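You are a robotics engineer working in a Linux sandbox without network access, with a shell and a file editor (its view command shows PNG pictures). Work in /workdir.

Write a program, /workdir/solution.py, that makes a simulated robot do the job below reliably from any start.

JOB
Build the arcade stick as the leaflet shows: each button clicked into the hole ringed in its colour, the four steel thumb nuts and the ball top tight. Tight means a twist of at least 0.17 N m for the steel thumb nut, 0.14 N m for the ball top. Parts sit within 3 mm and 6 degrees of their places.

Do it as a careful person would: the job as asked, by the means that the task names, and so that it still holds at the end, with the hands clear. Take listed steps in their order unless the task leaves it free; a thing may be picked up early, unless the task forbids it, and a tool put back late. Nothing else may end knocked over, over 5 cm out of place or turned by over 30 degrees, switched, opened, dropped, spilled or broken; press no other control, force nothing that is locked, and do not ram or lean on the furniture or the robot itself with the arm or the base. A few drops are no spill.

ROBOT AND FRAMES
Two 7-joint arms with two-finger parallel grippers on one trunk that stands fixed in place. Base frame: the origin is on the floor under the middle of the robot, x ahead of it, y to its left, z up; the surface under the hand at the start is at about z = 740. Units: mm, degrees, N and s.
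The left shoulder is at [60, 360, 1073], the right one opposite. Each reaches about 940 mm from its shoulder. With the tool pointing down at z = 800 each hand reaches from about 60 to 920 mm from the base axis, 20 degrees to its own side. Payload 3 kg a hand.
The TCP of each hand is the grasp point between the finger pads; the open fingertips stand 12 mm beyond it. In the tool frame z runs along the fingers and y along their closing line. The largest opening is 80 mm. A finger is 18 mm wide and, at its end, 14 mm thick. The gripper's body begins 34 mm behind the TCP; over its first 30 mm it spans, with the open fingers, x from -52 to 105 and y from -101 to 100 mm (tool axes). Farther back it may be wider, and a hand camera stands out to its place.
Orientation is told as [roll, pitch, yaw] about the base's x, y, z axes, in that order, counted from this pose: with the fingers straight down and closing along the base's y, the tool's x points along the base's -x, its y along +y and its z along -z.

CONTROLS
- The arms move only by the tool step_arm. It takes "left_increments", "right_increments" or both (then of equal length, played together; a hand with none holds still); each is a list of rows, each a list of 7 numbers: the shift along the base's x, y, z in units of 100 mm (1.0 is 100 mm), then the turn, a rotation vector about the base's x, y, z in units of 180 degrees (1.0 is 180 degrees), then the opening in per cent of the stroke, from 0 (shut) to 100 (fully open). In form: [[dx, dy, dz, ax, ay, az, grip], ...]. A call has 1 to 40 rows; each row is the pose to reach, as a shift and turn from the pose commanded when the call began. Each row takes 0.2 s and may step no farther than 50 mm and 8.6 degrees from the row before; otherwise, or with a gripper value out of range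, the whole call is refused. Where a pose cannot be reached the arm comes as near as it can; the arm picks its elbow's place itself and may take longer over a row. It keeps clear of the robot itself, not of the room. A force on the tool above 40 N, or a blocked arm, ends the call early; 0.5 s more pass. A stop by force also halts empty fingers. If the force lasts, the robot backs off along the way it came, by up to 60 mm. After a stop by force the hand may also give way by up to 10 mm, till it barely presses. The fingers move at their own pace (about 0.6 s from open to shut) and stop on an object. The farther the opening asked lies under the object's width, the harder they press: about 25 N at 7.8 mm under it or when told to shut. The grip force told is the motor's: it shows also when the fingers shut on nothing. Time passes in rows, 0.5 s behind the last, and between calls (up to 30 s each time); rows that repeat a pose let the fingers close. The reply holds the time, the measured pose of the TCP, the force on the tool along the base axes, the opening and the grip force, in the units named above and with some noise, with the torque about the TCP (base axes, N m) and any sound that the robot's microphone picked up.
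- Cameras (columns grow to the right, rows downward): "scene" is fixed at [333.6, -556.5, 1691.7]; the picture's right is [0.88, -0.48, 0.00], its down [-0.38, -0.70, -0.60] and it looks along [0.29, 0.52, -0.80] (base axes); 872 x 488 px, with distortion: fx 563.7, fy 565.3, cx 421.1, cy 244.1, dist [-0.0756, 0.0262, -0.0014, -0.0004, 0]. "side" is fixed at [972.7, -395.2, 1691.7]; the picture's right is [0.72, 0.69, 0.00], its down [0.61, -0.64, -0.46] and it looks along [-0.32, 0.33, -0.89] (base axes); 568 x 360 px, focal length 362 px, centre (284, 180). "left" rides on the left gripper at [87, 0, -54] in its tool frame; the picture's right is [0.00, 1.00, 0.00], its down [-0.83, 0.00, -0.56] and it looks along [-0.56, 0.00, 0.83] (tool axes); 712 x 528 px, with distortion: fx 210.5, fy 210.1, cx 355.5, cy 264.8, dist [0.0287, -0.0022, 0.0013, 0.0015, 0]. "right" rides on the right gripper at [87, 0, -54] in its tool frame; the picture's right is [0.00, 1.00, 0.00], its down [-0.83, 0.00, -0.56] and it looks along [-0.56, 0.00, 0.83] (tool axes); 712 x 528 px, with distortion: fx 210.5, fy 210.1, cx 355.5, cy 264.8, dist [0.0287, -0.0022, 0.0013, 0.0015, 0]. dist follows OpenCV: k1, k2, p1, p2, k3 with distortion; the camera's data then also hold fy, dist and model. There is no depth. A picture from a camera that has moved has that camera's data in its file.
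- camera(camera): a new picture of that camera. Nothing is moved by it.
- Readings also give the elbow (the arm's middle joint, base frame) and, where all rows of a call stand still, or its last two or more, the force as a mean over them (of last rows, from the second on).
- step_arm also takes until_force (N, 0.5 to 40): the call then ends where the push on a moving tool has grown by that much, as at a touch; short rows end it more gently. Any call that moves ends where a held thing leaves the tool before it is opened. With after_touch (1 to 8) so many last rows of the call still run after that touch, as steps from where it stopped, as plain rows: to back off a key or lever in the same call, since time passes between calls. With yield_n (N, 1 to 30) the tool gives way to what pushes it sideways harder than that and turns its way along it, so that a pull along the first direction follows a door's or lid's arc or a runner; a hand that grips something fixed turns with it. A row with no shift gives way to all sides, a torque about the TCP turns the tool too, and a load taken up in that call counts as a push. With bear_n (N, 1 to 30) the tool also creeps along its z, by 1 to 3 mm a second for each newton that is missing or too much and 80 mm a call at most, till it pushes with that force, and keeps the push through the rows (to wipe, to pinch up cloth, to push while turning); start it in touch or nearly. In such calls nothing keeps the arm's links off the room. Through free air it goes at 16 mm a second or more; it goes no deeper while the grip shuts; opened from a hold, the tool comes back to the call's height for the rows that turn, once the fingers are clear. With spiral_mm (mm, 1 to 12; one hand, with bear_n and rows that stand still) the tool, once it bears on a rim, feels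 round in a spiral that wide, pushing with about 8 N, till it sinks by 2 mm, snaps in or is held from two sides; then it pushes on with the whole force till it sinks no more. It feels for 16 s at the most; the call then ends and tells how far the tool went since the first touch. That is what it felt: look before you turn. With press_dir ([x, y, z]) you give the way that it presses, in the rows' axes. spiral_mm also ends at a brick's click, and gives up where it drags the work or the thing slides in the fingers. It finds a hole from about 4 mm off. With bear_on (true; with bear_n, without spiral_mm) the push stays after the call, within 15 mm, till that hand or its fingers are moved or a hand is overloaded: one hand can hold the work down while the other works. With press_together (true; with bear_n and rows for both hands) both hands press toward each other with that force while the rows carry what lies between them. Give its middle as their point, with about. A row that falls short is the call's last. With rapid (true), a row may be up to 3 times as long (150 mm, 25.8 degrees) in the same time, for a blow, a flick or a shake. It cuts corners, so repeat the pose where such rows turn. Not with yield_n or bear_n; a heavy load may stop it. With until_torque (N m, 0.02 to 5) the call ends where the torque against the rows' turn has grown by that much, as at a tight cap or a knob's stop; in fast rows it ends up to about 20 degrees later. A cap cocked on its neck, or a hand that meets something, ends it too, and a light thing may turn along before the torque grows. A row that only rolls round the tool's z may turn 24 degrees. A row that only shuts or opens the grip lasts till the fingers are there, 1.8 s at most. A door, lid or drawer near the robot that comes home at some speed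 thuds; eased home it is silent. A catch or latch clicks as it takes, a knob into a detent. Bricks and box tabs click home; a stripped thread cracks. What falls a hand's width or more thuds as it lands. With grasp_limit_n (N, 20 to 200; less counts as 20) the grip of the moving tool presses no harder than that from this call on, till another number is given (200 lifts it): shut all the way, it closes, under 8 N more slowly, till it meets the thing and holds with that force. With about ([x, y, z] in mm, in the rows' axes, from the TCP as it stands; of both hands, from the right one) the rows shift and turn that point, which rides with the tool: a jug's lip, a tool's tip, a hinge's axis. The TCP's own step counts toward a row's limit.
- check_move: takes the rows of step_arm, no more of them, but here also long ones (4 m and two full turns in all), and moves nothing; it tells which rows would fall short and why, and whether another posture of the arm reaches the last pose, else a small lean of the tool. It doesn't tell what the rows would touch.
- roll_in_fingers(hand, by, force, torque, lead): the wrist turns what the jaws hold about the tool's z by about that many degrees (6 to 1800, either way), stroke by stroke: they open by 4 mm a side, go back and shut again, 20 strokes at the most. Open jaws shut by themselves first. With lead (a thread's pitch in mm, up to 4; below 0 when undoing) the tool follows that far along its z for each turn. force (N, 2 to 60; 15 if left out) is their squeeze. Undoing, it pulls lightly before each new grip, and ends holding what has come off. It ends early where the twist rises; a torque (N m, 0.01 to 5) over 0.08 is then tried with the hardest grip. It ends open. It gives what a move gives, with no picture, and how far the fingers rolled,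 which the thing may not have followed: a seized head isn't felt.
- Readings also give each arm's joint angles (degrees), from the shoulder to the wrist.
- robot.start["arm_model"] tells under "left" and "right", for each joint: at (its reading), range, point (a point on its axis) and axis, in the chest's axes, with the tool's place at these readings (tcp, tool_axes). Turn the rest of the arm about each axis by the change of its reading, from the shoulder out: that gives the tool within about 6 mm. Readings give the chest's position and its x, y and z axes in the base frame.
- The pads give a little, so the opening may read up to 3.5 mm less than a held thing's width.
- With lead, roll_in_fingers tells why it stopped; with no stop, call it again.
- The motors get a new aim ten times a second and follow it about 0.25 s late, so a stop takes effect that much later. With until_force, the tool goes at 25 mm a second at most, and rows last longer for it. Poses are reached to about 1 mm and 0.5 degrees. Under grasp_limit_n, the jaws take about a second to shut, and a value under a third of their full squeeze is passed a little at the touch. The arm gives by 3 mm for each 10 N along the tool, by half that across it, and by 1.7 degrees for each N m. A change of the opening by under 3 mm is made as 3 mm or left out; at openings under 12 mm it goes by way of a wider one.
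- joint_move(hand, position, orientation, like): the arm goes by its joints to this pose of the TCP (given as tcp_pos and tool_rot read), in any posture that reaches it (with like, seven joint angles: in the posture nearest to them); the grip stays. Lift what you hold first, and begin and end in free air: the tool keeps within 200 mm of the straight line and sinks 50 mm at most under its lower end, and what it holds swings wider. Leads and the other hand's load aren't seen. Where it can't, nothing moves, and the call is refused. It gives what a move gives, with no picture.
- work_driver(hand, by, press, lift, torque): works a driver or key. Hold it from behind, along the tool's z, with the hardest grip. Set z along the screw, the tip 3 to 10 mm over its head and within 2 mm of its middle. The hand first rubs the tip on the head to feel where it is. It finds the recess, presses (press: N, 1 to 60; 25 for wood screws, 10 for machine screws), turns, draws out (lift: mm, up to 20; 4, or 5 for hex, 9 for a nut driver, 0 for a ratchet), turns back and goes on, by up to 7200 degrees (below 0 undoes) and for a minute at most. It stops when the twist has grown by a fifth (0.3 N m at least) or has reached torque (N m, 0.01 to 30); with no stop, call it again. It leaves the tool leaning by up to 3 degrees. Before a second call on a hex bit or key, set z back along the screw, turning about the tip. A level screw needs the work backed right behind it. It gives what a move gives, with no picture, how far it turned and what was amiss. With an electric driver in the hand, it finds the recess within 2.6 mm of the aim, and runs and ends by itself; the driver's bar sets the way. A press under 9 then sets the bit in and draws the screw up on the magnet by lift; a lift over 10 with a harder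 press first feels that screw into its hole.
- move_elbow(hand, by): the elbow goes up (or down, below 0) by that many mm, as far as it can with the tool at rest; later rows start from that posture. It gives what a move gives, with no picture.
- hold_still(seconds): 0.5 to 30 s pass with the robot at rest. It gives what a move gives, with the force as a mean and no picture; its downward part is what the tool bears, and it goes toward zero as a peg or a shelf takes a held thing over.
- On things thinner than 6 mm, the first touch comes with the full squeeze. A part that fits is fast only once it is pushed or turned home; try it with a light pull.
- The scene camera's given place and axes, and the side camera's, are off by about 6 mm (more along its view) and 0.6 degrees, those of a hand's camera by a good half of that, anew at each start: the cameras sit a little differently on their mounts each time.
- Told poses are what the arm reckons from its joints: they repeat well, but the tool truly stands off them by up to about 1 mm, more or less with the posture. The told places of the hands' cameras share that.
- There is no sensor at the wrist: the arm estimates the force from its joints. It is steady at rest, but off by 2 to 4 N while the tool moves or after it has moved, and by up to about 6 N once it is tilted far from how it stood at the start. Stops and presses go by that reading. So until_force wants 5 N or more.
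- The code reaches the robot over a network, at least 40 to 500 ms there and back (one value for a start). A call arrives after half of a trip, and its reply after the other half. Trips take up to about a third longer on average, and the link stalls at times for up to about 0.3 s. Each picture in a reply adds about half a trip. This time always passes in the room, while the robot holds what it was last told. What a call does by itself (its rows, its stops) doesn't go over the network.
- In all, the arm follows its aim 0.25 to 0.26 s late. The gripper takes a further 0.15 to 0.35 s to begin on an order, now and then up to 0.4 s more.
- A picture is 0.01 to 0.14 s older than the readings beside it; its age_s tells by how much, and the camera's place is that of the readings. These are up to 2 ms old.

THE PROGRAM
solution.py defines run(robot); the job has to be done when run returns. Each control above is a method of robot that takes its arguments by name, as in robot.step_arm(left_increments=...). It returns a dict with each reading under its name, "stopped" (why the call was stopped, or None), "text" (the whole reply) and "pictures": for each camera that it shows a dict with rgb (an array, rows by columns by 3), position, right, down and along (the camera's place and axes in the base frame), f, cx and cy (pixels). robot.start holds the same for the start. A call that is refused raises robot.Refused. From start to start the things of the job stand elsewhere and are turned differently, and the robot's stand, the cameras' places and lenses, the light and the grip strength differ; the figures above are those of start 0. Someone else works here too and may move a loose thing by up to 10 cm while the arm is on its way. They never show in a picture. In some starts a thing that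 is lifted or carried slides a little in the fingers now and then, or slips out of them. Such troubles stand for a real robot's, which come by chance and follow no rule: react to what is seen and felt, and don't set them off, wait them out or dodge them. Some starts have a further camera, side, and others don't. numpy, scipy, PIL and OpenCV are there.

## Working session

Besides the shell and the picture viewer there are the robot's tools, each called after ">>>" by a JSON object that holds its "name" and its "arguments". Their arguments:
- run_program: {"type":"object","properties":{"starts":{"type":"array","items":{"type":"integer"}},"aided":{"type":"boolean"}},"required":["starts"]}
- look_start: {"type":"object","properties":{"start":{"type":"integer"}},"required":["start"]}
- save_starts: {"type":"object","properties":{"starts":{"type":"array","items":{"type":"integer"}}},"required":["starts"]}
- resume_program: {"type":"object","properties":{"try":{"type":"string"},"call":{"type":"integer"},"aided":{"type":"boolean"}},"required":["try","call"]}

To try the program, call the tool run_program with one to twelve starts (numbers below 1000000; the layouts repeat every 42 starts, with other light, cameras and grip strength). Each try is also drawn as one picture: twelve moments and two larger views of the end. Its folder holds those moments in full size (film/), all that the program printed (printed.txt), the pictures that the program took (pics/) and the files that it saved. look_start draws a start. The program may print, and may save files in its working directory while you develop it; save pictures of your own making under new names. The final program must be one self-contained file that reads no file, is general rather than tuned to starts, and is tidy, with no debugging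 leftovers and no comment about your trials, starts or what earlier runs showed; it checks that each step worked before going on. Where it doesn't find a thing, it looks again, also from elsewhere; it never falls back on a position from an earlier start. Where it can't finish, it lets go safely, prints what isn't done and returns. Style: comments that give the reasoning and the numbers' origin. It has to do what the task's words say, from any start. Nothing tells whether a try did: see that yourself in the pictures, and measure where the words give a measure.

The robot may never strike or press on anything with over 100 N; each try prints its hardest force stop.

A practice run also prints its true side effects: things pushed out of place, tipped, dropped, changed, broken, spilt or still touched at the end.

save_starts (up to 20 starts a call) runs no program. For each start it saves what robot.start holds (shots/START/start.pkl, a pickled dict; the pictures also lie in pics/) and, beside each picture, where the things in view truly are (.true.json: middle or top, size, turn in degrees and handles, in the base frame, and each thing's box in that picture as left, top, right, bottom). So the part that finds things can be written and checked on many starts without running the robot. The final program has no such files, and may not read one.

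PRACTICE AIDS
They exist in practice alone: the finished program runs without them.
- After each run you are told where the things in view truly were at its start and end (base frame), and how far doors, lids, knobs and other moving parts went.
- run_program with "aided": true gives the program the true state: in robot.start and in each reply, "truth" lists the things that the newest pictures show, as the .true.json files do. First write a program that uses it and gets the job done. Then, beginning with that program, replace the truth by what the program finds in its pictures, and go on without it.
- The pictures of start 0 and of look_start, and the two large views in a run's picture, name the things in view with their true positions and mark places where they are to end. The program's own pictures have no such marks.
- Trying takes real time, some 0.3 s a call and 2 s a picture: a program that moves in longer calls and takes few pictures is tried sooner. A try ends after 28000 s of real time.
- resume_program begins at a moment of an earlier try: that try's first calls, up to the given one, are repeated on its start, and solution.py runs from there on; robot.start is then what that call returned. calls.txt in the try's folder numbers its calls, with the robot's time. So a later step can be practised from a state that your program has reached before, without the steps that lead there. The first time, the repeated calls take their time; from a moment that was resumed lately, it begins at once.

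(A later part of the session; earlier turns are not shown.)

```bash
cd /workdir/dev; wc -l src/*; cat src/h_job.py
```

```text
  218 src/a_geometry.py
  132 src/b_models.py
  189 src/c_vision.py
  252 src/d_find.py
  166 src/e_arm.py
  204 src/f_plan.py
  294 src/g_bench.py
  217 src/h_job.py
 1672 total


# ---------------------------------------------------------------- the job

PANEL_Z = RIM_Z + PANEL_TOP
LEVER_Z = 6.0
TIP_Z = LEVER_Z + SHAFT_TOP
HOVER = 20.0        # from this high a held part doesn't hide its place from the camera
STROKE = 13 * 23    # degrees, in rows of 23: what the wrist can turn with some range to spare

# Where to try next when a part lands on an edge: the middle, then two rings round it.
FEELING = [(0.0, 0.0)] + [(radius * math.cos(angle), radius * math.sin(angle)) for radius, count in ((0.8, 6), (1.6, 10))
                          for angle in np.arange(count) * 2 * math.pi / count]


@dataclasses.dataclass(eq=False)
class Seat:
    """A part's place, in the case's frame."""
    kind: Kind
    place: tuple
    entry: float            # height over the seat at which the part may first touch something
    halt: float = 0.0       # height at which lowering ends: on a thread or on catches, or to let the part fall
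    yaws: tuple = ANY_YAW   # the turns that are as good
    twist: float = 0.0      # what it is screwed down with; the threads' pitch is 1 mm


class Job(Bench):
    def __init__(self, robot):
        super().__init__(robot)
        self.rings = {}

    def locate(self, view, arm):
        """Fits the case, or the panel once that covers it, and moves all that is built with it."""
        base = next((part for part in self.built if part.kind is PANEL), self.built[0])
        screens = [part for part in self.built if part.kind not in (CASE, PANEL)]
        if arm.held:
            screens.append(Part(arm.held.kind, view.tool @ arm.held.pose))
        pose = slide(base.shape, base.pose, [view], 6, screens)
        pose, found = fit(base.shape, pose, [view], (2, 2, 1, 0, 0, 1), 4, screens)
        if found < 0.5:
            raise Trouble(f"the {base.kind.name} is not where it was")
        moved = upright(*pose[:3, 3], yaw_of(pose)) @ inverse(base.pose)
        for part in self.built:
            part.pose = moved @ part.pose

    def seat_pose(self, seat, yaw):
        pose = self.built[0].pose @ upright(*seat.place, yaw)
        if seat.place[:2] == LEVER_HOLE and seat.kind is not LEVER:
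            pose[:2, 3] = self.known(LEVER).pose[:2, 3]
        return pose

    def locate_shaft(self, view, arm):
        """The lever has some play in the case, so its shaft is sighted by itself."""
        lever = self.known(LEVER)
        screens = [part for part in self.built if part.kind not in (CASE, LEVER)]
        screens.append(Part(arm.held.kind, view.tool @ arm.held.pose))
        lever.pose, _ = fit(lever.shape, lever.pose, [view], (1.5, 1.5, 0, 0, 0, 0), 3, screens)

    def mount(self, seat):
        """Fetches a part, sets it in at its seat and checks that it is there."""
        fall = seat.halt if seat.kind is WASHER else 0
        grasp = self.fetch(seat.kind, [raised(self.seat_pose(seat, yaw), fall) for yaw in seat.yaws])
        arm, yaw = grasp.arm, yaw_of(inverse(self.built[0].pose) @ grasp.target)
        if seat.kind is PANEL:
            self.fixtures.append(Part(PANEL_REST, grasp.part.pose))
        if seat.twist:      # begin with the wrist wound back as far as it goes
            yaw += YAW_PLAY - 2 - arm.twist(grasp.target @ grasp.hold)

        def home():
            return self.seat_pose(seat, yaw) @ inverse(arm.held.pose)

        on_shaft = seat.kind in (SLEEVE, WASHER, BALL)
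        if seat.kind is not PANEL:      # the panel hides the case, which was located just before
            view = self.peer(arm, home(), PEER_Z - 15)
            self.check_held(arm, view)
            self.locate(view, arm)
            if on_shaft:
                self.locate_shaft(view, arm)
        self.travel(arm, raised(home(), seat.entry + HOVER))
        view = arm.look()
        self.check_held(arm, view)
        if on_shaft:
            self.locate_shaft(view, arm)
        self.lower(arm, seat, home())
        if seat.twist:
            self.screw(arm, seat)
        else:
            if seat.kind.name.endswith("button"):
                self.click(arm, home())
            self.let_go(arm, grasp.opening)
        self.built.append(Part(seat.kind, self.seat_pose(seat, yaw)))
        self.check_seated(arm)

    def check_held(self, arm, view):
        """Measures how far the held part has slid down; a thin plate may also tip between the pads."""
        held, flat = arm.held, arm.held.kind in (PANEL, BOARD, WASHER)
        spread, reach = ((0.3, 0.2, 2, 2, 2, 0.5), 6) if flat else ((0.05, 0.05, 1, 0, 0, 0), 2.5)
        tries = [fit(held.shape, shift(*-slid * view.tool[2, :3]) @ held.pose, [view.from_tool()], spread, reach)
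                 for slid in np.arange(0, 9, 1.5)]
        pose, score = max(tries, key=lambda pair: pair[1] - 0.03 * np.linalg.norm((pair[0] - held.pose)[:3, 3]))
        if score < 0.35:
            raise Trouble(f"the {held.kind.name} has shifted in the fingers")
        held.pose, held.score = pose, score

    def lower(self, arm, seat, home):
        """Lets the held part down to where it halts, and feels round where it lands on an edge."""
        def land(x, y, start, end):
            tool = home @ shift(x, y, 0)
            arm.move(at_height(arm.pose, home[2, 3] + start), pace=8)
            arm.settle(raised(tool, start))
            return end + arm.touch(raised(tool, end), pace=1 if start - end < 18 else 2)

        height, enough = seat.entry + 2, seat.halt + min(5, (seat.entry - seat.halt) / 2)
        if seat.twist:      # a thread's lead-in is only 2.4 deep, so its tip is felt first, 5 off the hole
            height = land(0, 5, height + 3, height - 7)
            enough = height - 1.3
        for x, y in FEELING:
            height = land(x, y, height + 2, seat.halt - (0 if seat.kind is WASHER else 4))
            if height < enough:
                return
        arm.move(raised(arm.pose, 10), pace=4)
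        raise Trouble(f"the {seat.kind.name} does not go in")

    def click(self, arm, home):
        rows = arm.rows_to([at_height(arm.pose, home[2, 3] - 10)], 1.5)
        arm.play([(aim, 0) for aim in rows], until_force=18)
        if "snap" not in arm.reply["text"]:
            raise Trouble("no click was heard")

    def screw(self, arm, seat):
        """Turns the part about its own axis, stroke by stroke, till the fingers slip on it."""
        start, back, wide = arm.told() @ arm.held.pose, inverse(arm.held.pose), arm.held_width + 10
        arm.held = None

        def aim(angle, stroke):
            return arm.aim_for(raised(start @ turn(0, 0, -angle), -min((stroke * STROKE + angle) / 360, seat.halt)) @ back)

        def wind_back(stroke):
            arm.play([(arm.aim, wide)] * 3 + [(aim(angle, stroke - angle / STROKE), wide) for angle in range(STROKE - 23, -1, -23)])
            if abs(arm.grip(0) - arm.held_width) > 2.5:
                raise Trouble(f"the {seat.kind.name} has come off its thread")

        strokes = math.ceil((seat.halt + 0.5) * 360 / STROKE)
        for stroke in range(strokes):
            if stroke:
                wind_back(stroke)
            arm.play([(aim(angle, stroke), 0) for angle in range(23, STROKE + 1, 23)])
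        if arm.read("finger_force") < 33 and seat.kind is NUT:
            for _ in range(3):
                wind_back(strokes)
                arm.play([(aim(angle, strokes), 50 if angle % 92 == 23 else 0) for angle in range(23, STROKE + 1, 23)])
        wind_back(strokes)
        arm.roll(60, seat.twist)
        say('twist', [x for x in arm.reply['text'].split('\n') if x.startswith(('fingers r', 'strokes', 'stopped'))])

    def check_seated(self, arm):
        part = self.built[-1]
        view = self.peer(arm, arm.pose, PEER_Z + 10)
        self.locate(view, arm)

    def read_rings(self):
        """Which colour rings which big hole; the kit has two buttons of each."""
        arm, panel = self.at_work, self.known(PANEL)
        view = self.look_from(arm, *carry(panel.pose, [40, 0, 0])[:2] + [60, 0], 130, 0)
        self.locate(view, arm)
        seen = [view.colours_at(carry(panel.pose, circle(x, y, PANEL_TOP, 16.5)[0])) for x, y in BIG_HOLES]
        colours = 2 * list(BUTTONS)
        _, picks = linear_sum_assignment([[-np.mean(ring == colour) for colour in colours] for ring in seen])
        self.rings = {hole: BUTTONS[colours[pick]] for hole, pick in zip(BIG_HOLES, picks)}

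    def recover(self):
        arm = self.at_work
        if arm.held:
            spot = self.free_spot(arm.held)
            rest = upright(*spot, TABLE_Z, yaw_of(arm.pose @ arm.held.pose))
            self.put_down(arm, rest @ inverse(arm.held.pose), arm.held_width + 10)
        else:
            arm.grip(min(80, max(arm.opening, float(arm.read("grip_width")) + 8)))
        if arm.lost:
            x, y = arm.lost.pose[:2, 3]
            views = [self.peer(arm, upright(x, y, 0, yaw * arm.side) @ DOWN, PEER_Z + 20, 79) for yaw in (0, -90)]
            self.take_stock(views)
            arm.lost = None
        if self.missing():
            self.search()

    def insist(self, seat):
        for _ in range(3):
            try:
                return self.mount(seat)
            except Trouble as trouble:
                print(f"{seat.kind.name}: {trouble}; trying again")
                self.recover()
        raise Trouble(f"the {seat.kind.name} could not be set in")

    def build(self):
        self.survey()
        self.insist(Seat(BOARD, (45, -5, 14), 6, yaws=(0,)))
        self.insist(Seat(LEVER, (*LEVER_HOLE, LEVER_Z), 10, yaws=(0, 90, 180, 270)))
        self.insist(Seat(PANEL, (0, 0, RIM_Z), STUD_TOP - RIM_Z, yaws=(0,)))
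        self.read_rings()
        for stud in STUDS:
            self.insist(Seat(NUT, (*stud, PANEL_Z), STUD_TOP - PANEL_Z, 6.1, twist=0.19))
        for hole in BIG_HOLES + SMALL_HOLES:
            self.insist(Seat(self.rings.get(hole, SMALL_BUTTON), (*hole, PANEL_Z - 22.6), 22, 2))
        self.insist(Seat(SLEEVE, (*LEVER_HOLE, 43.6), TIP_Z - 43.6))
        self.insist(Seat(WASHER, (*LEVER_HOLE, PANEL_Z), TIP_Z - PANEL_Z, 4))
        self.insist(Seat(BALL, (*LEVER_HOLE, TIP_Z - 8), 8, 5.6, twist=0.18))


def run(robot):
    job = Job(robot)
    try:
        job.build()
    except Trouble as trouble:
        print(f"Not done: {trouble}")
    job.park(job.at_work)
```

```bash
cd /workdir/dev; cat src/e_arm.py
```

```text
# ---------------------------------------------------------------- the arms

class Trouble(Exception):
    """Something did not work out; the text says what was seen or felt."""


DOWN = np.diag([-1.0, 1.0, -1.0, 1.0])      # the tool's axes when it points down with yaw 0
REACH = 714.0       # from the shoulder to the wrist, 2 mm short of a stretched arm
LOST = "the held thing left the tool"
YAW_PLAY = 152.0    # the last joint turns 164 degrees either way from its middle


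def tool_pose(aim):
    """An aim is x, y, z, the lean about the base's x and y, and a yaw that counts whole turns."""
    return shift(*aim[:3]) @ turn(aim[3], aim[4], 0) @ turn(0, 0, aim[5]) @ DOWN


def raised(pose, height):
    return shift(0, 0, height) @ pose


def at_height(pose, z):
    return raised(pose, z - pose[2, 3])


class Arm:
    def __init__(self, robot, name):
        self.robot, self.name, self.reply = robot, name, robot.start
        self.side = 1 if name == "left" else -1
        self.shoulder = np.array(robot.start["chest position"]) + [60, 360 * self.side, 0]
        self.aim, self.opening = self.aim_for(self.told()), float(self.read("grip_width"))
        self.mount = self.told_mount = inverse(self.told()) @ camera_pose(robot.start["pictures"][name])
        self.table_tint = None
        self.held = None        # the part in the fingers, with its pose in the tool's frame
        self.held_width = 0.0
        self.lost = None        # a part that has slipped out, at the pose where that was noticed

    def read(self, key):
        return np.array(self.reply[f"{self.name}_{key}"], float)

    def told(self):
        pose = shift(*self.read("tcp_pos"))
        pose[:3, :3] = Rotation.from_euler("xyz", self.read("tool_rot"), degrees=True).as_matrix()
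        return pose @ DOWN

    @property
    def pose(self):
        return tool_pose(self.aim)

    def stretch(self, pose):
        """How far the wrist is from the shoulder: it lies 207 behind the TCP and 88 off the tool's axis."""
        x, y, z = (self.shoulder - pose[:3, 3]) @ pose[:3, :3]
        return math.hypot(math.hypot(x, y) - 88, z + 207)

    def twist(self, pose):
        """About how far the last joint is from the middle of its range. The forearm is taken to
        come from the shoulder's side, and to slope down the more the elbow is bent."""
        x, y, _ = (self.shoulder + UP * 2 * max(0, REACH - self.stretch(pose)) - pose[:3, 3]) @ pose[:3, :3]
        return wrap(math.degrees(math.atan2(y, x)) + 45 * self.side)

    def aim_for(self, pose):
        level, (x, y, _) = pose @ DOWN, pose[:3, 3] - self.shoulder
        lean = unit(np.array([-level[1, 2], level[0, 2]])) * tilt_of(level)
        wound = math.degrees(math.atan2(y, x)) - 45 * self.side + self.twist(pose)
        return np.array([*pose[:3, 3], *lean, wound + wrap(yaw_of(level) - wound)])

    def overreach(self, pose):
        """Below 0 where the arm should get there, and stays clear of where the other one is parked."""
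        return max(self.stretch(pose) - REACH, abs(self.twist(pose)) - YAW_PLAY - 8, -250 - pose[1, 3] * self.side)

    def can_follow(self, poses):
        """Asks the robot, which knows its joints' ends, whether a whole way is in reach."""
        aims = self.rows_to(poses, 40)
        steps = self.steps([(aim, self.opening) for aim in aims[::-1][::1 + len(aims) // 40][::-1]])
        return "every row is in reach" in self.robot.check_move(**steps)["text"]

    def drawn_in(self, pose, reach):
        """The pose, moved back along x until the arm stretches no farther than this."""
        while self.stretch(pose) > reach and pose[0, 3] > 300:
            pose = shift(-4, 0, 0) @ pose
        return pose

    def steps(self, rows):
        back = inverse(self.pose)
        steps = [[*(aim[:3] - self.aim[:3]) / 100, *rotvec_of(tool_pose(aim) @ back) / 180, opening / 0.8]
                 for aim, opening in rows]
        return {self.name + "_increments": np.array(steps).tolist()}

    def play(self, rows, **guards):
        """Plays (aim, opening) rows. Gives why they were cut short, or None."""
        for first in range(0, len(rows), 40):
            batch = rows[first:first + 40]
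            self.reply = self.robot.step_arm(**self.steps(batch), **guards)
            self.aim, self.opening = batch[-1]
            why = self.reply["stopped"] or ("out of reach" if "out of reach" in self.reply["text"] else "")
            if why:
                self.aim = self.aim_for(self.told())
            if self.held and (LOST in why or self.read("grip_width") < self.held_width / 2):
                self.lost, self.held = Part(self.held.kind, self.told() @ self.held.pose), None
                raise Trouble(f"the {self.lost.kind.name} has slipped out of the fingers")
            if why:
                return why
        return None

    def rows_to(self, poses, pace, start=None):
        """Rows of at most pace mm and 8.4 degrees."""
        rows, start = [], self.aim if start is None else start
        for end in map(self.aim_for, poses):
            way = end - start
            count = math.ceil(max(np.linalg.norm(way[:3]) / pace, (np.linalg.norm(way[3:5]) + abs(way[5])) / 8.4))
            rows += [start + way * (k + 1) / count for k in range(count)]
            start = end
        return rows or [start]

    def move(self, *poses, opening=None, pace=40.0, rest=0):
        """Goes through free air by these poses, and stands still for rest rows."""
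        aims = self.rows_to(poses, pace)
        why = self.play([(aim, self.opening if opening is None else opening) for aim in aims + aims[-1:] * rest])
        if why and LOST in why and len(poses) == 1:     # told late, of a part that was let go on purpose
            self.move(*poses, opening=opening, pace=pace, rest=rest)
        elif why:
            raise Trouble(f"the {self.name} arm was stopped on its way: {why}")

    def lift_elbow(self):
        """Near the shoulder the elbow swings aside and stays there, till a joint runs out of range."""
        if abs(self.read("joint angles")[2]) > 45:
            self.reply = self.robot.move_elbow(hand=self.name, by=200)

    def settle(self, pose):
        """Goes to a pose and makes up for the last tenths of a millimetre, which friction leaves."""
        self.move(pose, pace=10, rest=1)
        if gap(self.told(), pose) > 0.25:
            self.aim[:2] = self.told()[:2, 3]
            self.move(pose, rest=1)

    def touch(self, pose, force=6.0, pace=1.0):
        """Goes toward a pose till it meets something. Gives how much of the way is left.

        The joints' friction alone sometimes stops it, so a stop counts only when it comes again.
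        """
        before = math.inf
        while True:
            why = self.play([(aim, self.opening) for aim in self.rows_to([pose], pace)], until_force=force)
            left = float((pose[:3, 3] - self.told()[:3, 3]) @ pose[:3, 2])
            if not why or left < 1 or left > before - 0.7:
                return left
            before = left

    def grip(self, opening):
        """Moves the fingers alone, and gives the opening that they come to."""
        self.play([(self.aim, opening)] * 4)
        return float(self.read("grip_width"))

    def roll(self, angle, twist):
        """Has the robot tighten what is between the fingers, by its own feel for the twist."""
        self.reply = self.robot.roll_in_fingers(hand=self.name, by=angle, torque=twist, lead=1.0, force=25)
        self.aim, self.opening = self.aim_for(self.told()), float(self.read("grip_width"))

    def look(self):
        picture = self.robot.camera(camera=self.name)["pictures"][self.name]
        tool = camera_pose(picture) @ inverse(self.told_mount)
        view = View(picture, tool, self.mount, float(self.read("grip_width")), self.table_tint)
        self.table_tint = view.table_tint
        return view
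```

```bash
cd /workdir/dev; cat src/g_bench.py
```

```text
# ---------------------------------------------------------------- handling things on the bench

TRAVEL_Z = TABLE_Z + 150    # a carried lever clears the studs, and a carried sleeve the lever
SMALL_PARTS = 35            # none of them stands higher, wherever it has been moved
PEER_Z = TABLE_Z + 110      # the empty fingertips clear the lever's tip by 11 mm

# Where the hands look from, counted from the case: the small parts lie to its right. Each begins
# over bare table, which gives its camera the tint that all colours are judged against.
LOOKS = {"right": [(-220, -100), (-220, -370), (0, -370), (170, -330), (130, -110), (0, -20)],
         "left": [(-220, 130), (20, 290), (130, 130), (20, 20)]}
SWEEPS = [(-20, -60, 150, 90), (-70, 40, 150, 170), (0, 0, 170, 0)]     # later looks: shift, height and yaw


class Bench:
    """What stands where, and how to see, fetch and put down things without touching others."""

    def __init__(self, robot):
        self.robot = robot
        self.arms = [Arm(robot, "right"), Arm(robot, "left")]
        self.built = []         # the case, and the parts that are in it
        self.fixtures = []      # leaflet, tray and the panel's rest
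        self.loose = []
        self.shunned = []
        self.bare = None        # the map of bare table
        self.turning_x = math.inf       # up to here a hand may turn freely before the leaflet
        self.at_work = None
        self.sweeps = itertools.cycle(SWEEPS)

    # ------------------------------------------------------------ getting about

    def park(self, arm):
        self.route(arm, upright(330, 560 * arm.side, TABLE_Z + 340) @ DOWN, 80)

    def hand_over_to(self, arm):
        """One arm works at a time; the other waits far out on its own side."""
        if self.at_work not in (None, arm):
            self.park(self.at_work)
        self.at_work = arm

    def travel(self, arm, pose, opening=None):
        self.hand_over_to(arm)
        self.route(arm, pose, opening)

    def way(self, arm, start, goal):
        """Up, back from the leaflet and from the end of the reach, across, out and down."""
        ends = [at_height(end, max(end[2, 3], TRAVEL_Z)) for end in (start, goal)]
        reach = REACH - (14 if max(tilt_of(end @ DOWN) for end in ends) < 3 else 110)
        inner = [arm.drawn_in(shift(min(0, self.turning_x - end[0, 3]), 0, 0) @ end, reach) for end in ends]
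        return [arm.drawn_in(ends[0], REACH), *inner, arm.drawn_in(ends[1], REACH), goal]

    def free_height(self, arm, tool, obstacles):
        """How high the TCP has to be to travel here. A load is kept low, so that it can't fall far."""
        if arm.held is None:
            return TRAVEL_Z
        load = carry(tool @ arm.held.pose, arm.held.shape.cloud)
        low, high = load.min(0), load.max(0)
        under = np.all((obstacles > low - 15)[:, :2] & (obstacles < high + 15)[:, :2], axis=1)
        z = tool[2, 3] - low[2] + obstacles[under, 2].max(initial=TABLE_Z + SMALL_PARTS) + 10
        while z < TRAVEL_Z and room(at_height(tool, z), arm.held_width + 2, obstacles) < 8:
            z += 8
        return min(z, TRAVEL_Z)

    def route(self, arm, pose, opening):
        obstacles = skyline(self.others(None)) if arm.held else None
        climb = min(25, self.free_height(arm, arm.pose, obstacles) - arm.aim[2])
        if climb > 1:       # gently out from between things, with the fingers as they are
            arm.move(raised(arm.pose, climb), pace=8)
        arm.lift_elbow()
        way = self.way(arm, arm.pose, pose)
        if arm.held:
            tools = [at_height(arm.pose, TRAVEL_Z)]
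            tools += map(tool_pose, arm.rows_to(way[:-1], 24, arm.aim_for(tools[0])))
            heights = maximum_filter1d([self.free_height(arm, tool, obstacles) for tool in tools], 3)
            way = [*map(at_height, tools, heights), pose]
        arm.move(*way, opening=opening, pace=25 if arm.held else 40, rest=1)

    def peer(self, arm, tool, z, opening=None):
        """A picture from as nearly over a tool's pose as there is room: the camera rides 87 mm before the TCP."""
        obstacles, way = skyline(self.fixtures), unit(tool[:2, 0])
        for back in (87, 65, 45, 0):
            pose = at_height(shift(*-back * way, 0) @ tool, z)
            if arm.held:
                pose = at_height(pose, max(z, self.free_height(arm, pose, skyline(self.others(None)))))
            if back == 0 or (arm.overreach(pose) < 0 and room(pose, 80, obstacles) > 8):
                self.travel(arm, arm.drawn_in(pose, REACH), opening)
                return arm.look()

    # ------------------------------------------------------------ finding things

    def look_from(self, arm, x, y, height, yaw, opening=79):
        pose = arm.drawn_in(upright(max(x, 370), y, TABLE_Z + height, yaw) @ DOWN, REACH - 14)
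        twist = arm.twist(pose)
        self.travel(arm, pose @ turn(0, 0, twist - np.clip(twist, -135, 135)), opening)
        return arm.look()

    def find_case(self):
        views = []
        for y in (-80, 120, -280):
            views += [self.look_from(self.arms[0], x, y, 190, 0) for x in (420, 580)]
            found = find_parts(views, [CASE])
            if found:
                return found[0]
        raise Trouble("no case is to be seen")

    def survey(self):
        """The first look round: finds the case, trues up both cameras on it and maps the bench."""
        for arm in self.arms:
            self.park(arm)
        case, views = self.find_case(), []
        x, y = case.pose[:2, 3]
        for arm in self.arms:
            openings = itertools.cycle((12, 46, 79))    # the pads tell most when seen at several openings
            level = [self.look_from(arm, x + dx, y + dy, 180, 0, next(openings)) for dx, dy in LOOKS[arm.name]]
            turned = [self.look_from(arm, x + dx, y + dy * arm.side, 140, yaw * arm.side, next(openings))
                      for dx, dy, yaw in ((-30, 40, 50), (-30, 40, -80), (70, 90, -165))]   # the last is over the tray
            arm.mount = calibrate(turned + level, case.pose)
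            views += turned + level
        self.built = [examine(CASE, case.pose, views)]
        plan = Plan(views)
        leaflet = find_leaflet(plan, self.built[0])
        if leaflet is None:
            raise Trouble("the leaflet is not to be seen, so the room behind the case is unknown")
        self.fixtures, self.bare = [leaflet], plan.share((TABLE,), [0]) > 0.5
        self.turning_x = carry(leaflet.pose, [-150, 0, 0])[0] - 45
        self.take_stock(views)
        if self.missing():
            self.search()

    def take_stock(self, views):
        """Forgets the loose parts that these views show to be gone, and adds those that they show."""
        self.loose = [part for part in self.loose if not best_views(views, part, self.screens(part))
                      or examine(part.kind, part.pose, views, 2, self.screens(part)).score > GOOD_SCORE]
        for part in find_parts(views, self.missing(), self.others(None)):
            (self.fixtures if part.kind is TRAY else self.loose).append(part)

    def missing(self):
        return [kind for kind in KINDS if kind.count > sum(part.kind is kind for part in self.others(None))]

    def search(self):
        """Looks over the whole bench anew, from other places and sides each time."""
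        (x, y), (dx, dy, height, yaw) = self.built[0].pose[:2, 3], next(self.sweeps)
        self.take_stock([self.look_from(arm, x + u + dx, y + v - dy * arm.side, height, -yaw * arm.side)
                         for arm in self.arms for u, v in LOOKS[arm.name]])

    def stock(self, kind):
        for sweeps_left in range(len(SWEEPS), -1, -1):
            parts = [part for part in self.loose if part.kind is kind]
            if parts:
                return parts
            if sweeps_left:
                self.search()
        raise Trouble(f"no loose {kind.name} is to be seen")

    def others(self, part):
        return [other for other in self.built + self.fixtures + self.loose if other is not part]

    def screens(self, part):
        """The things near a part that may hide some of it."""
        return [other for other in self.others(part) if other.kind not in (TRAY, LEAFLET, PANEL_REST)
                and gap(other.pose, part.pose) < 70 + (other.kind.size[0] + part.kind.size[0]) / 2]

    def follow(self, part, views, reach):
        """Brings a loose part's pose up to date from close pictures. Gives whether it is about where it was."""
        seen = examine(part.kind, part.pose, views, reach, self.screens(part))
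        if seen.score < 0.3:
            self.loose.remove(part)
            self.loose += find_parts(views, [part.kind], self.others(None))
            return False
        moved, part.pose = carry(inverse(part.pose) @ seen.pose, part.shape.cloud) - part.shape.cloud, seen.pose
        return np.linalg.norm(moved, axis=1).max() < 6

    # ------------------------------------------------------------ picking up and putting down

    def best_grasp(self, parts, targets=None, ignored=()):
        """The cheapest grasp that gets one of these parts to one of the targets, or with none to a free spot."""
        errands = []
        for part in parts:
            others = [other for other in self.others(part) if other not in ignored]
            planner = Planner(self.arms, part, others, self.shunned, self.way_out(part))
            found = (planner.errands(planner.grips(), targets) if targets
                     else planner.errands(planner.pinches(), list(planner.rests(self.free_spot(part)))))
            errands += [(grasp, planner) for grasp in found]
        for grasp, planner in sorted(errands, key=lambda pair: pair[0].cost + 0.3 * (pair[0].arm is not self.at_work)):
            arm, end = grasp.arm, raised(grasp.target @ grasp.hold, 4)
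            if planner.has_way(grasp):
                self.hand_over_to(arm)
                if arm.can_follow(self.way(arm, arm.pose, grasp.tool) + self.way(arm, grasp.tool, end)):
                    return grasp
        return None

    def free_spot(self, part):
        """The roomiest piece of bare table before the case, where both arms reach."""
        obstacles, (x, y) = skyline(self.others(part))[::3, :2], self.built[0].pose[:2, 3]
        spots = grid(x + span(-230, -150, 20), span(-200, 200, 20))
        margin = cv2.distanceTransform(self.bare.astype(np.uint8), cv2.DIST_L2, 3) * CELL
        cells = np.round((spots - [MAP_X[0], MAP_Y[0]]) / CELL).astype(int)
        free = np.minimum(margin[tuple(cells.T)] + 30, [np.linalg.norm(obstacles - spot, axis=1).min() for spot in spots])
        return spots[np.argmax(np.minimum(free, 120) - 0.1 * np.abs(spots[:, 1]))]

    def known(self, kind):
        return next((part for part in self.others(None) if part.kind is kind), None)

    def way_out(self, part):
        """The level shift that draws the board clear of the washer, which a straight lift might fling off."""
        tray, washer = self.known(TRAY), self.known(WASHER)
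        if part.kind is not BOARD or not (tray or washer):
            return np.eye(4)
        peg = (washer.pose[:3, 3] if washer else carry(tray.pose, WASHER_PEG))[:2]
        cloud, way = carry(part.pose, part.shape.cloud)[:, :2], unit(part.pose[:2, 3] - peg)
        return next(shift(*far * way, 0) for far in itertools.count(0, 6)
                    if np.linalg.norm(cloud + far * way - peg, axis=1).min() > 21)

    def next_grasp(self, kind, targets):
        """A grasp that mounts a part; else one that sets it aside, or first what is in its way."""
        parts = self.stock(kind)
        grasp = self.best_grasp(parts, targets)
        for part in parts:
            grasp = grasp or self.best_grasp([part])
        if grasp is None:
            wish = self.best_grasp(parts[:1], ignored=self.loose)
            if wish:
                grasp = self.best_grasp([min((other for other in self.loose if other is not wish.part),
                                             key=lambda other: room(wish.tool, wish.opening, skyline([other])))])
        if grasp is None:
            raise Trouble(f"there is no way to grasp the {kind.name}")
        return grasp

    def fetch(self, kind, targets):
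        """Takes up a part so that it can be set in at one of the targets. Gives the grasp."""
        for _ in range(8):
            grasp = self.next_grasp(kind, targets)
            if self.pick(grasp):
                if grasp.mounts:
                    return grasp
                self.put_down(grasp.arm, grasp.target @ grasp.hold, grasp.opening)
        raise Trouble(f"the {kind.name} can't be got into a good grip")

    def pick(self, grasp):
        """Gives False, with the hand empty, where the part isn't as the grasp was planned for."""
        arm, part, planned = grasp.arm, grasp.part, grasp.tool
        views = [self.peer(arm, planned, PEER_Z, grasp.opening)]
        if not self.follow(part, views, 8):
            return False
        # The second picture, from just over the part, crosses the first and so fixes its height too.
        standoff = shift(0, 0, -grasp.standoff)
        over = shift(*grasp.tool[:3, 3] - planned[:3, 3]) @ planned @ standoff
        arm.move(arm.drawn_in(at_height(over, max(PEER_Z, over[2, 3])), REACH), over, pace=20, rest=2)
        views.append(arm.look())
        if not self.follow(part, views, 2):
            return False
        # A pinch keeps the slant that was checked for room; a grip has to match the part's.
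        tool = grasp.tool if grasp.mounts else shift(*grasp.tool[:3, 3] - planned[:3, 3]) @ planned
        width = self.clasp(grasp, tool)
        self.loose.remove(part)
        view = arm.look()
        arm.held, arm.held_width = Part(part.kind, inverse(view.tool) @ part.pose), width
        if grasp.mounts:
            arm.held.pose[1, 3] = inverse(grasp.hold)[1, 3]     # the fingers have drawn it to their middle
            self.fit_held(arm, view, (1, 0.4, 0.1, 0.1, 0.1, 2 if part.kind.size[1] else 0), 6 if part.kind is PANEL else 3)
        if gap(self.way_out(part), np.eye(4)) > 0:
            arm.move(raised(self.way_out(part) @ arm.pose, 1), pace=3)
        return True

    def clasp(self, grasp, tool):
        """Goes the last stretch along the fingers and shuts them. Gives their width."""
        arm, name = grasp.arm, grasp.part.kind.name
        self.shunned.append(tool)
        arm.settle(tool @ shift(0, 0, -grasp.standoff))
        if arm.touch(tool, pace=2) > 3:
            raise Trouble(f"the fingers met something on their way down to the {name}")
        width = arm.grip(0)
        if abs(width - grasp.width) > (2 if grasp.mounts else 3.5):
            raise Trouble(f"the fingers read {width:.1f} mm on the {name}")
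        self.shunned.pop()
        return width

    def fit_held(self, arm, view, spread, reach=3):
        held = arm.held
        held.pose, held.score = fit(held.shape, held.pose, [view.from_tool()], spread, reach)

    def let_go(self, arm, opening):
        part, arm.held = Part(arm.held.kind, arm.told() @ arm.held.pose), None
        arm.move(at_height(arm.pose, arm.told()[2, 3] + 0.5), opening=opening, rest=3)
        return part

    def put_down(self, arm, tool, opening):
        self.travel(arm, raised(tool, 45))
        arm.move(raised(tool, 16), pace=8)
        arm.touch(raised(tool, -8))
        part = self.let_go(arm, opening)
        part.pose = upright(*part.pose[:2, 3], TABLE_Z, yaw_of(part.pose))
        self.loose.append(part)
```

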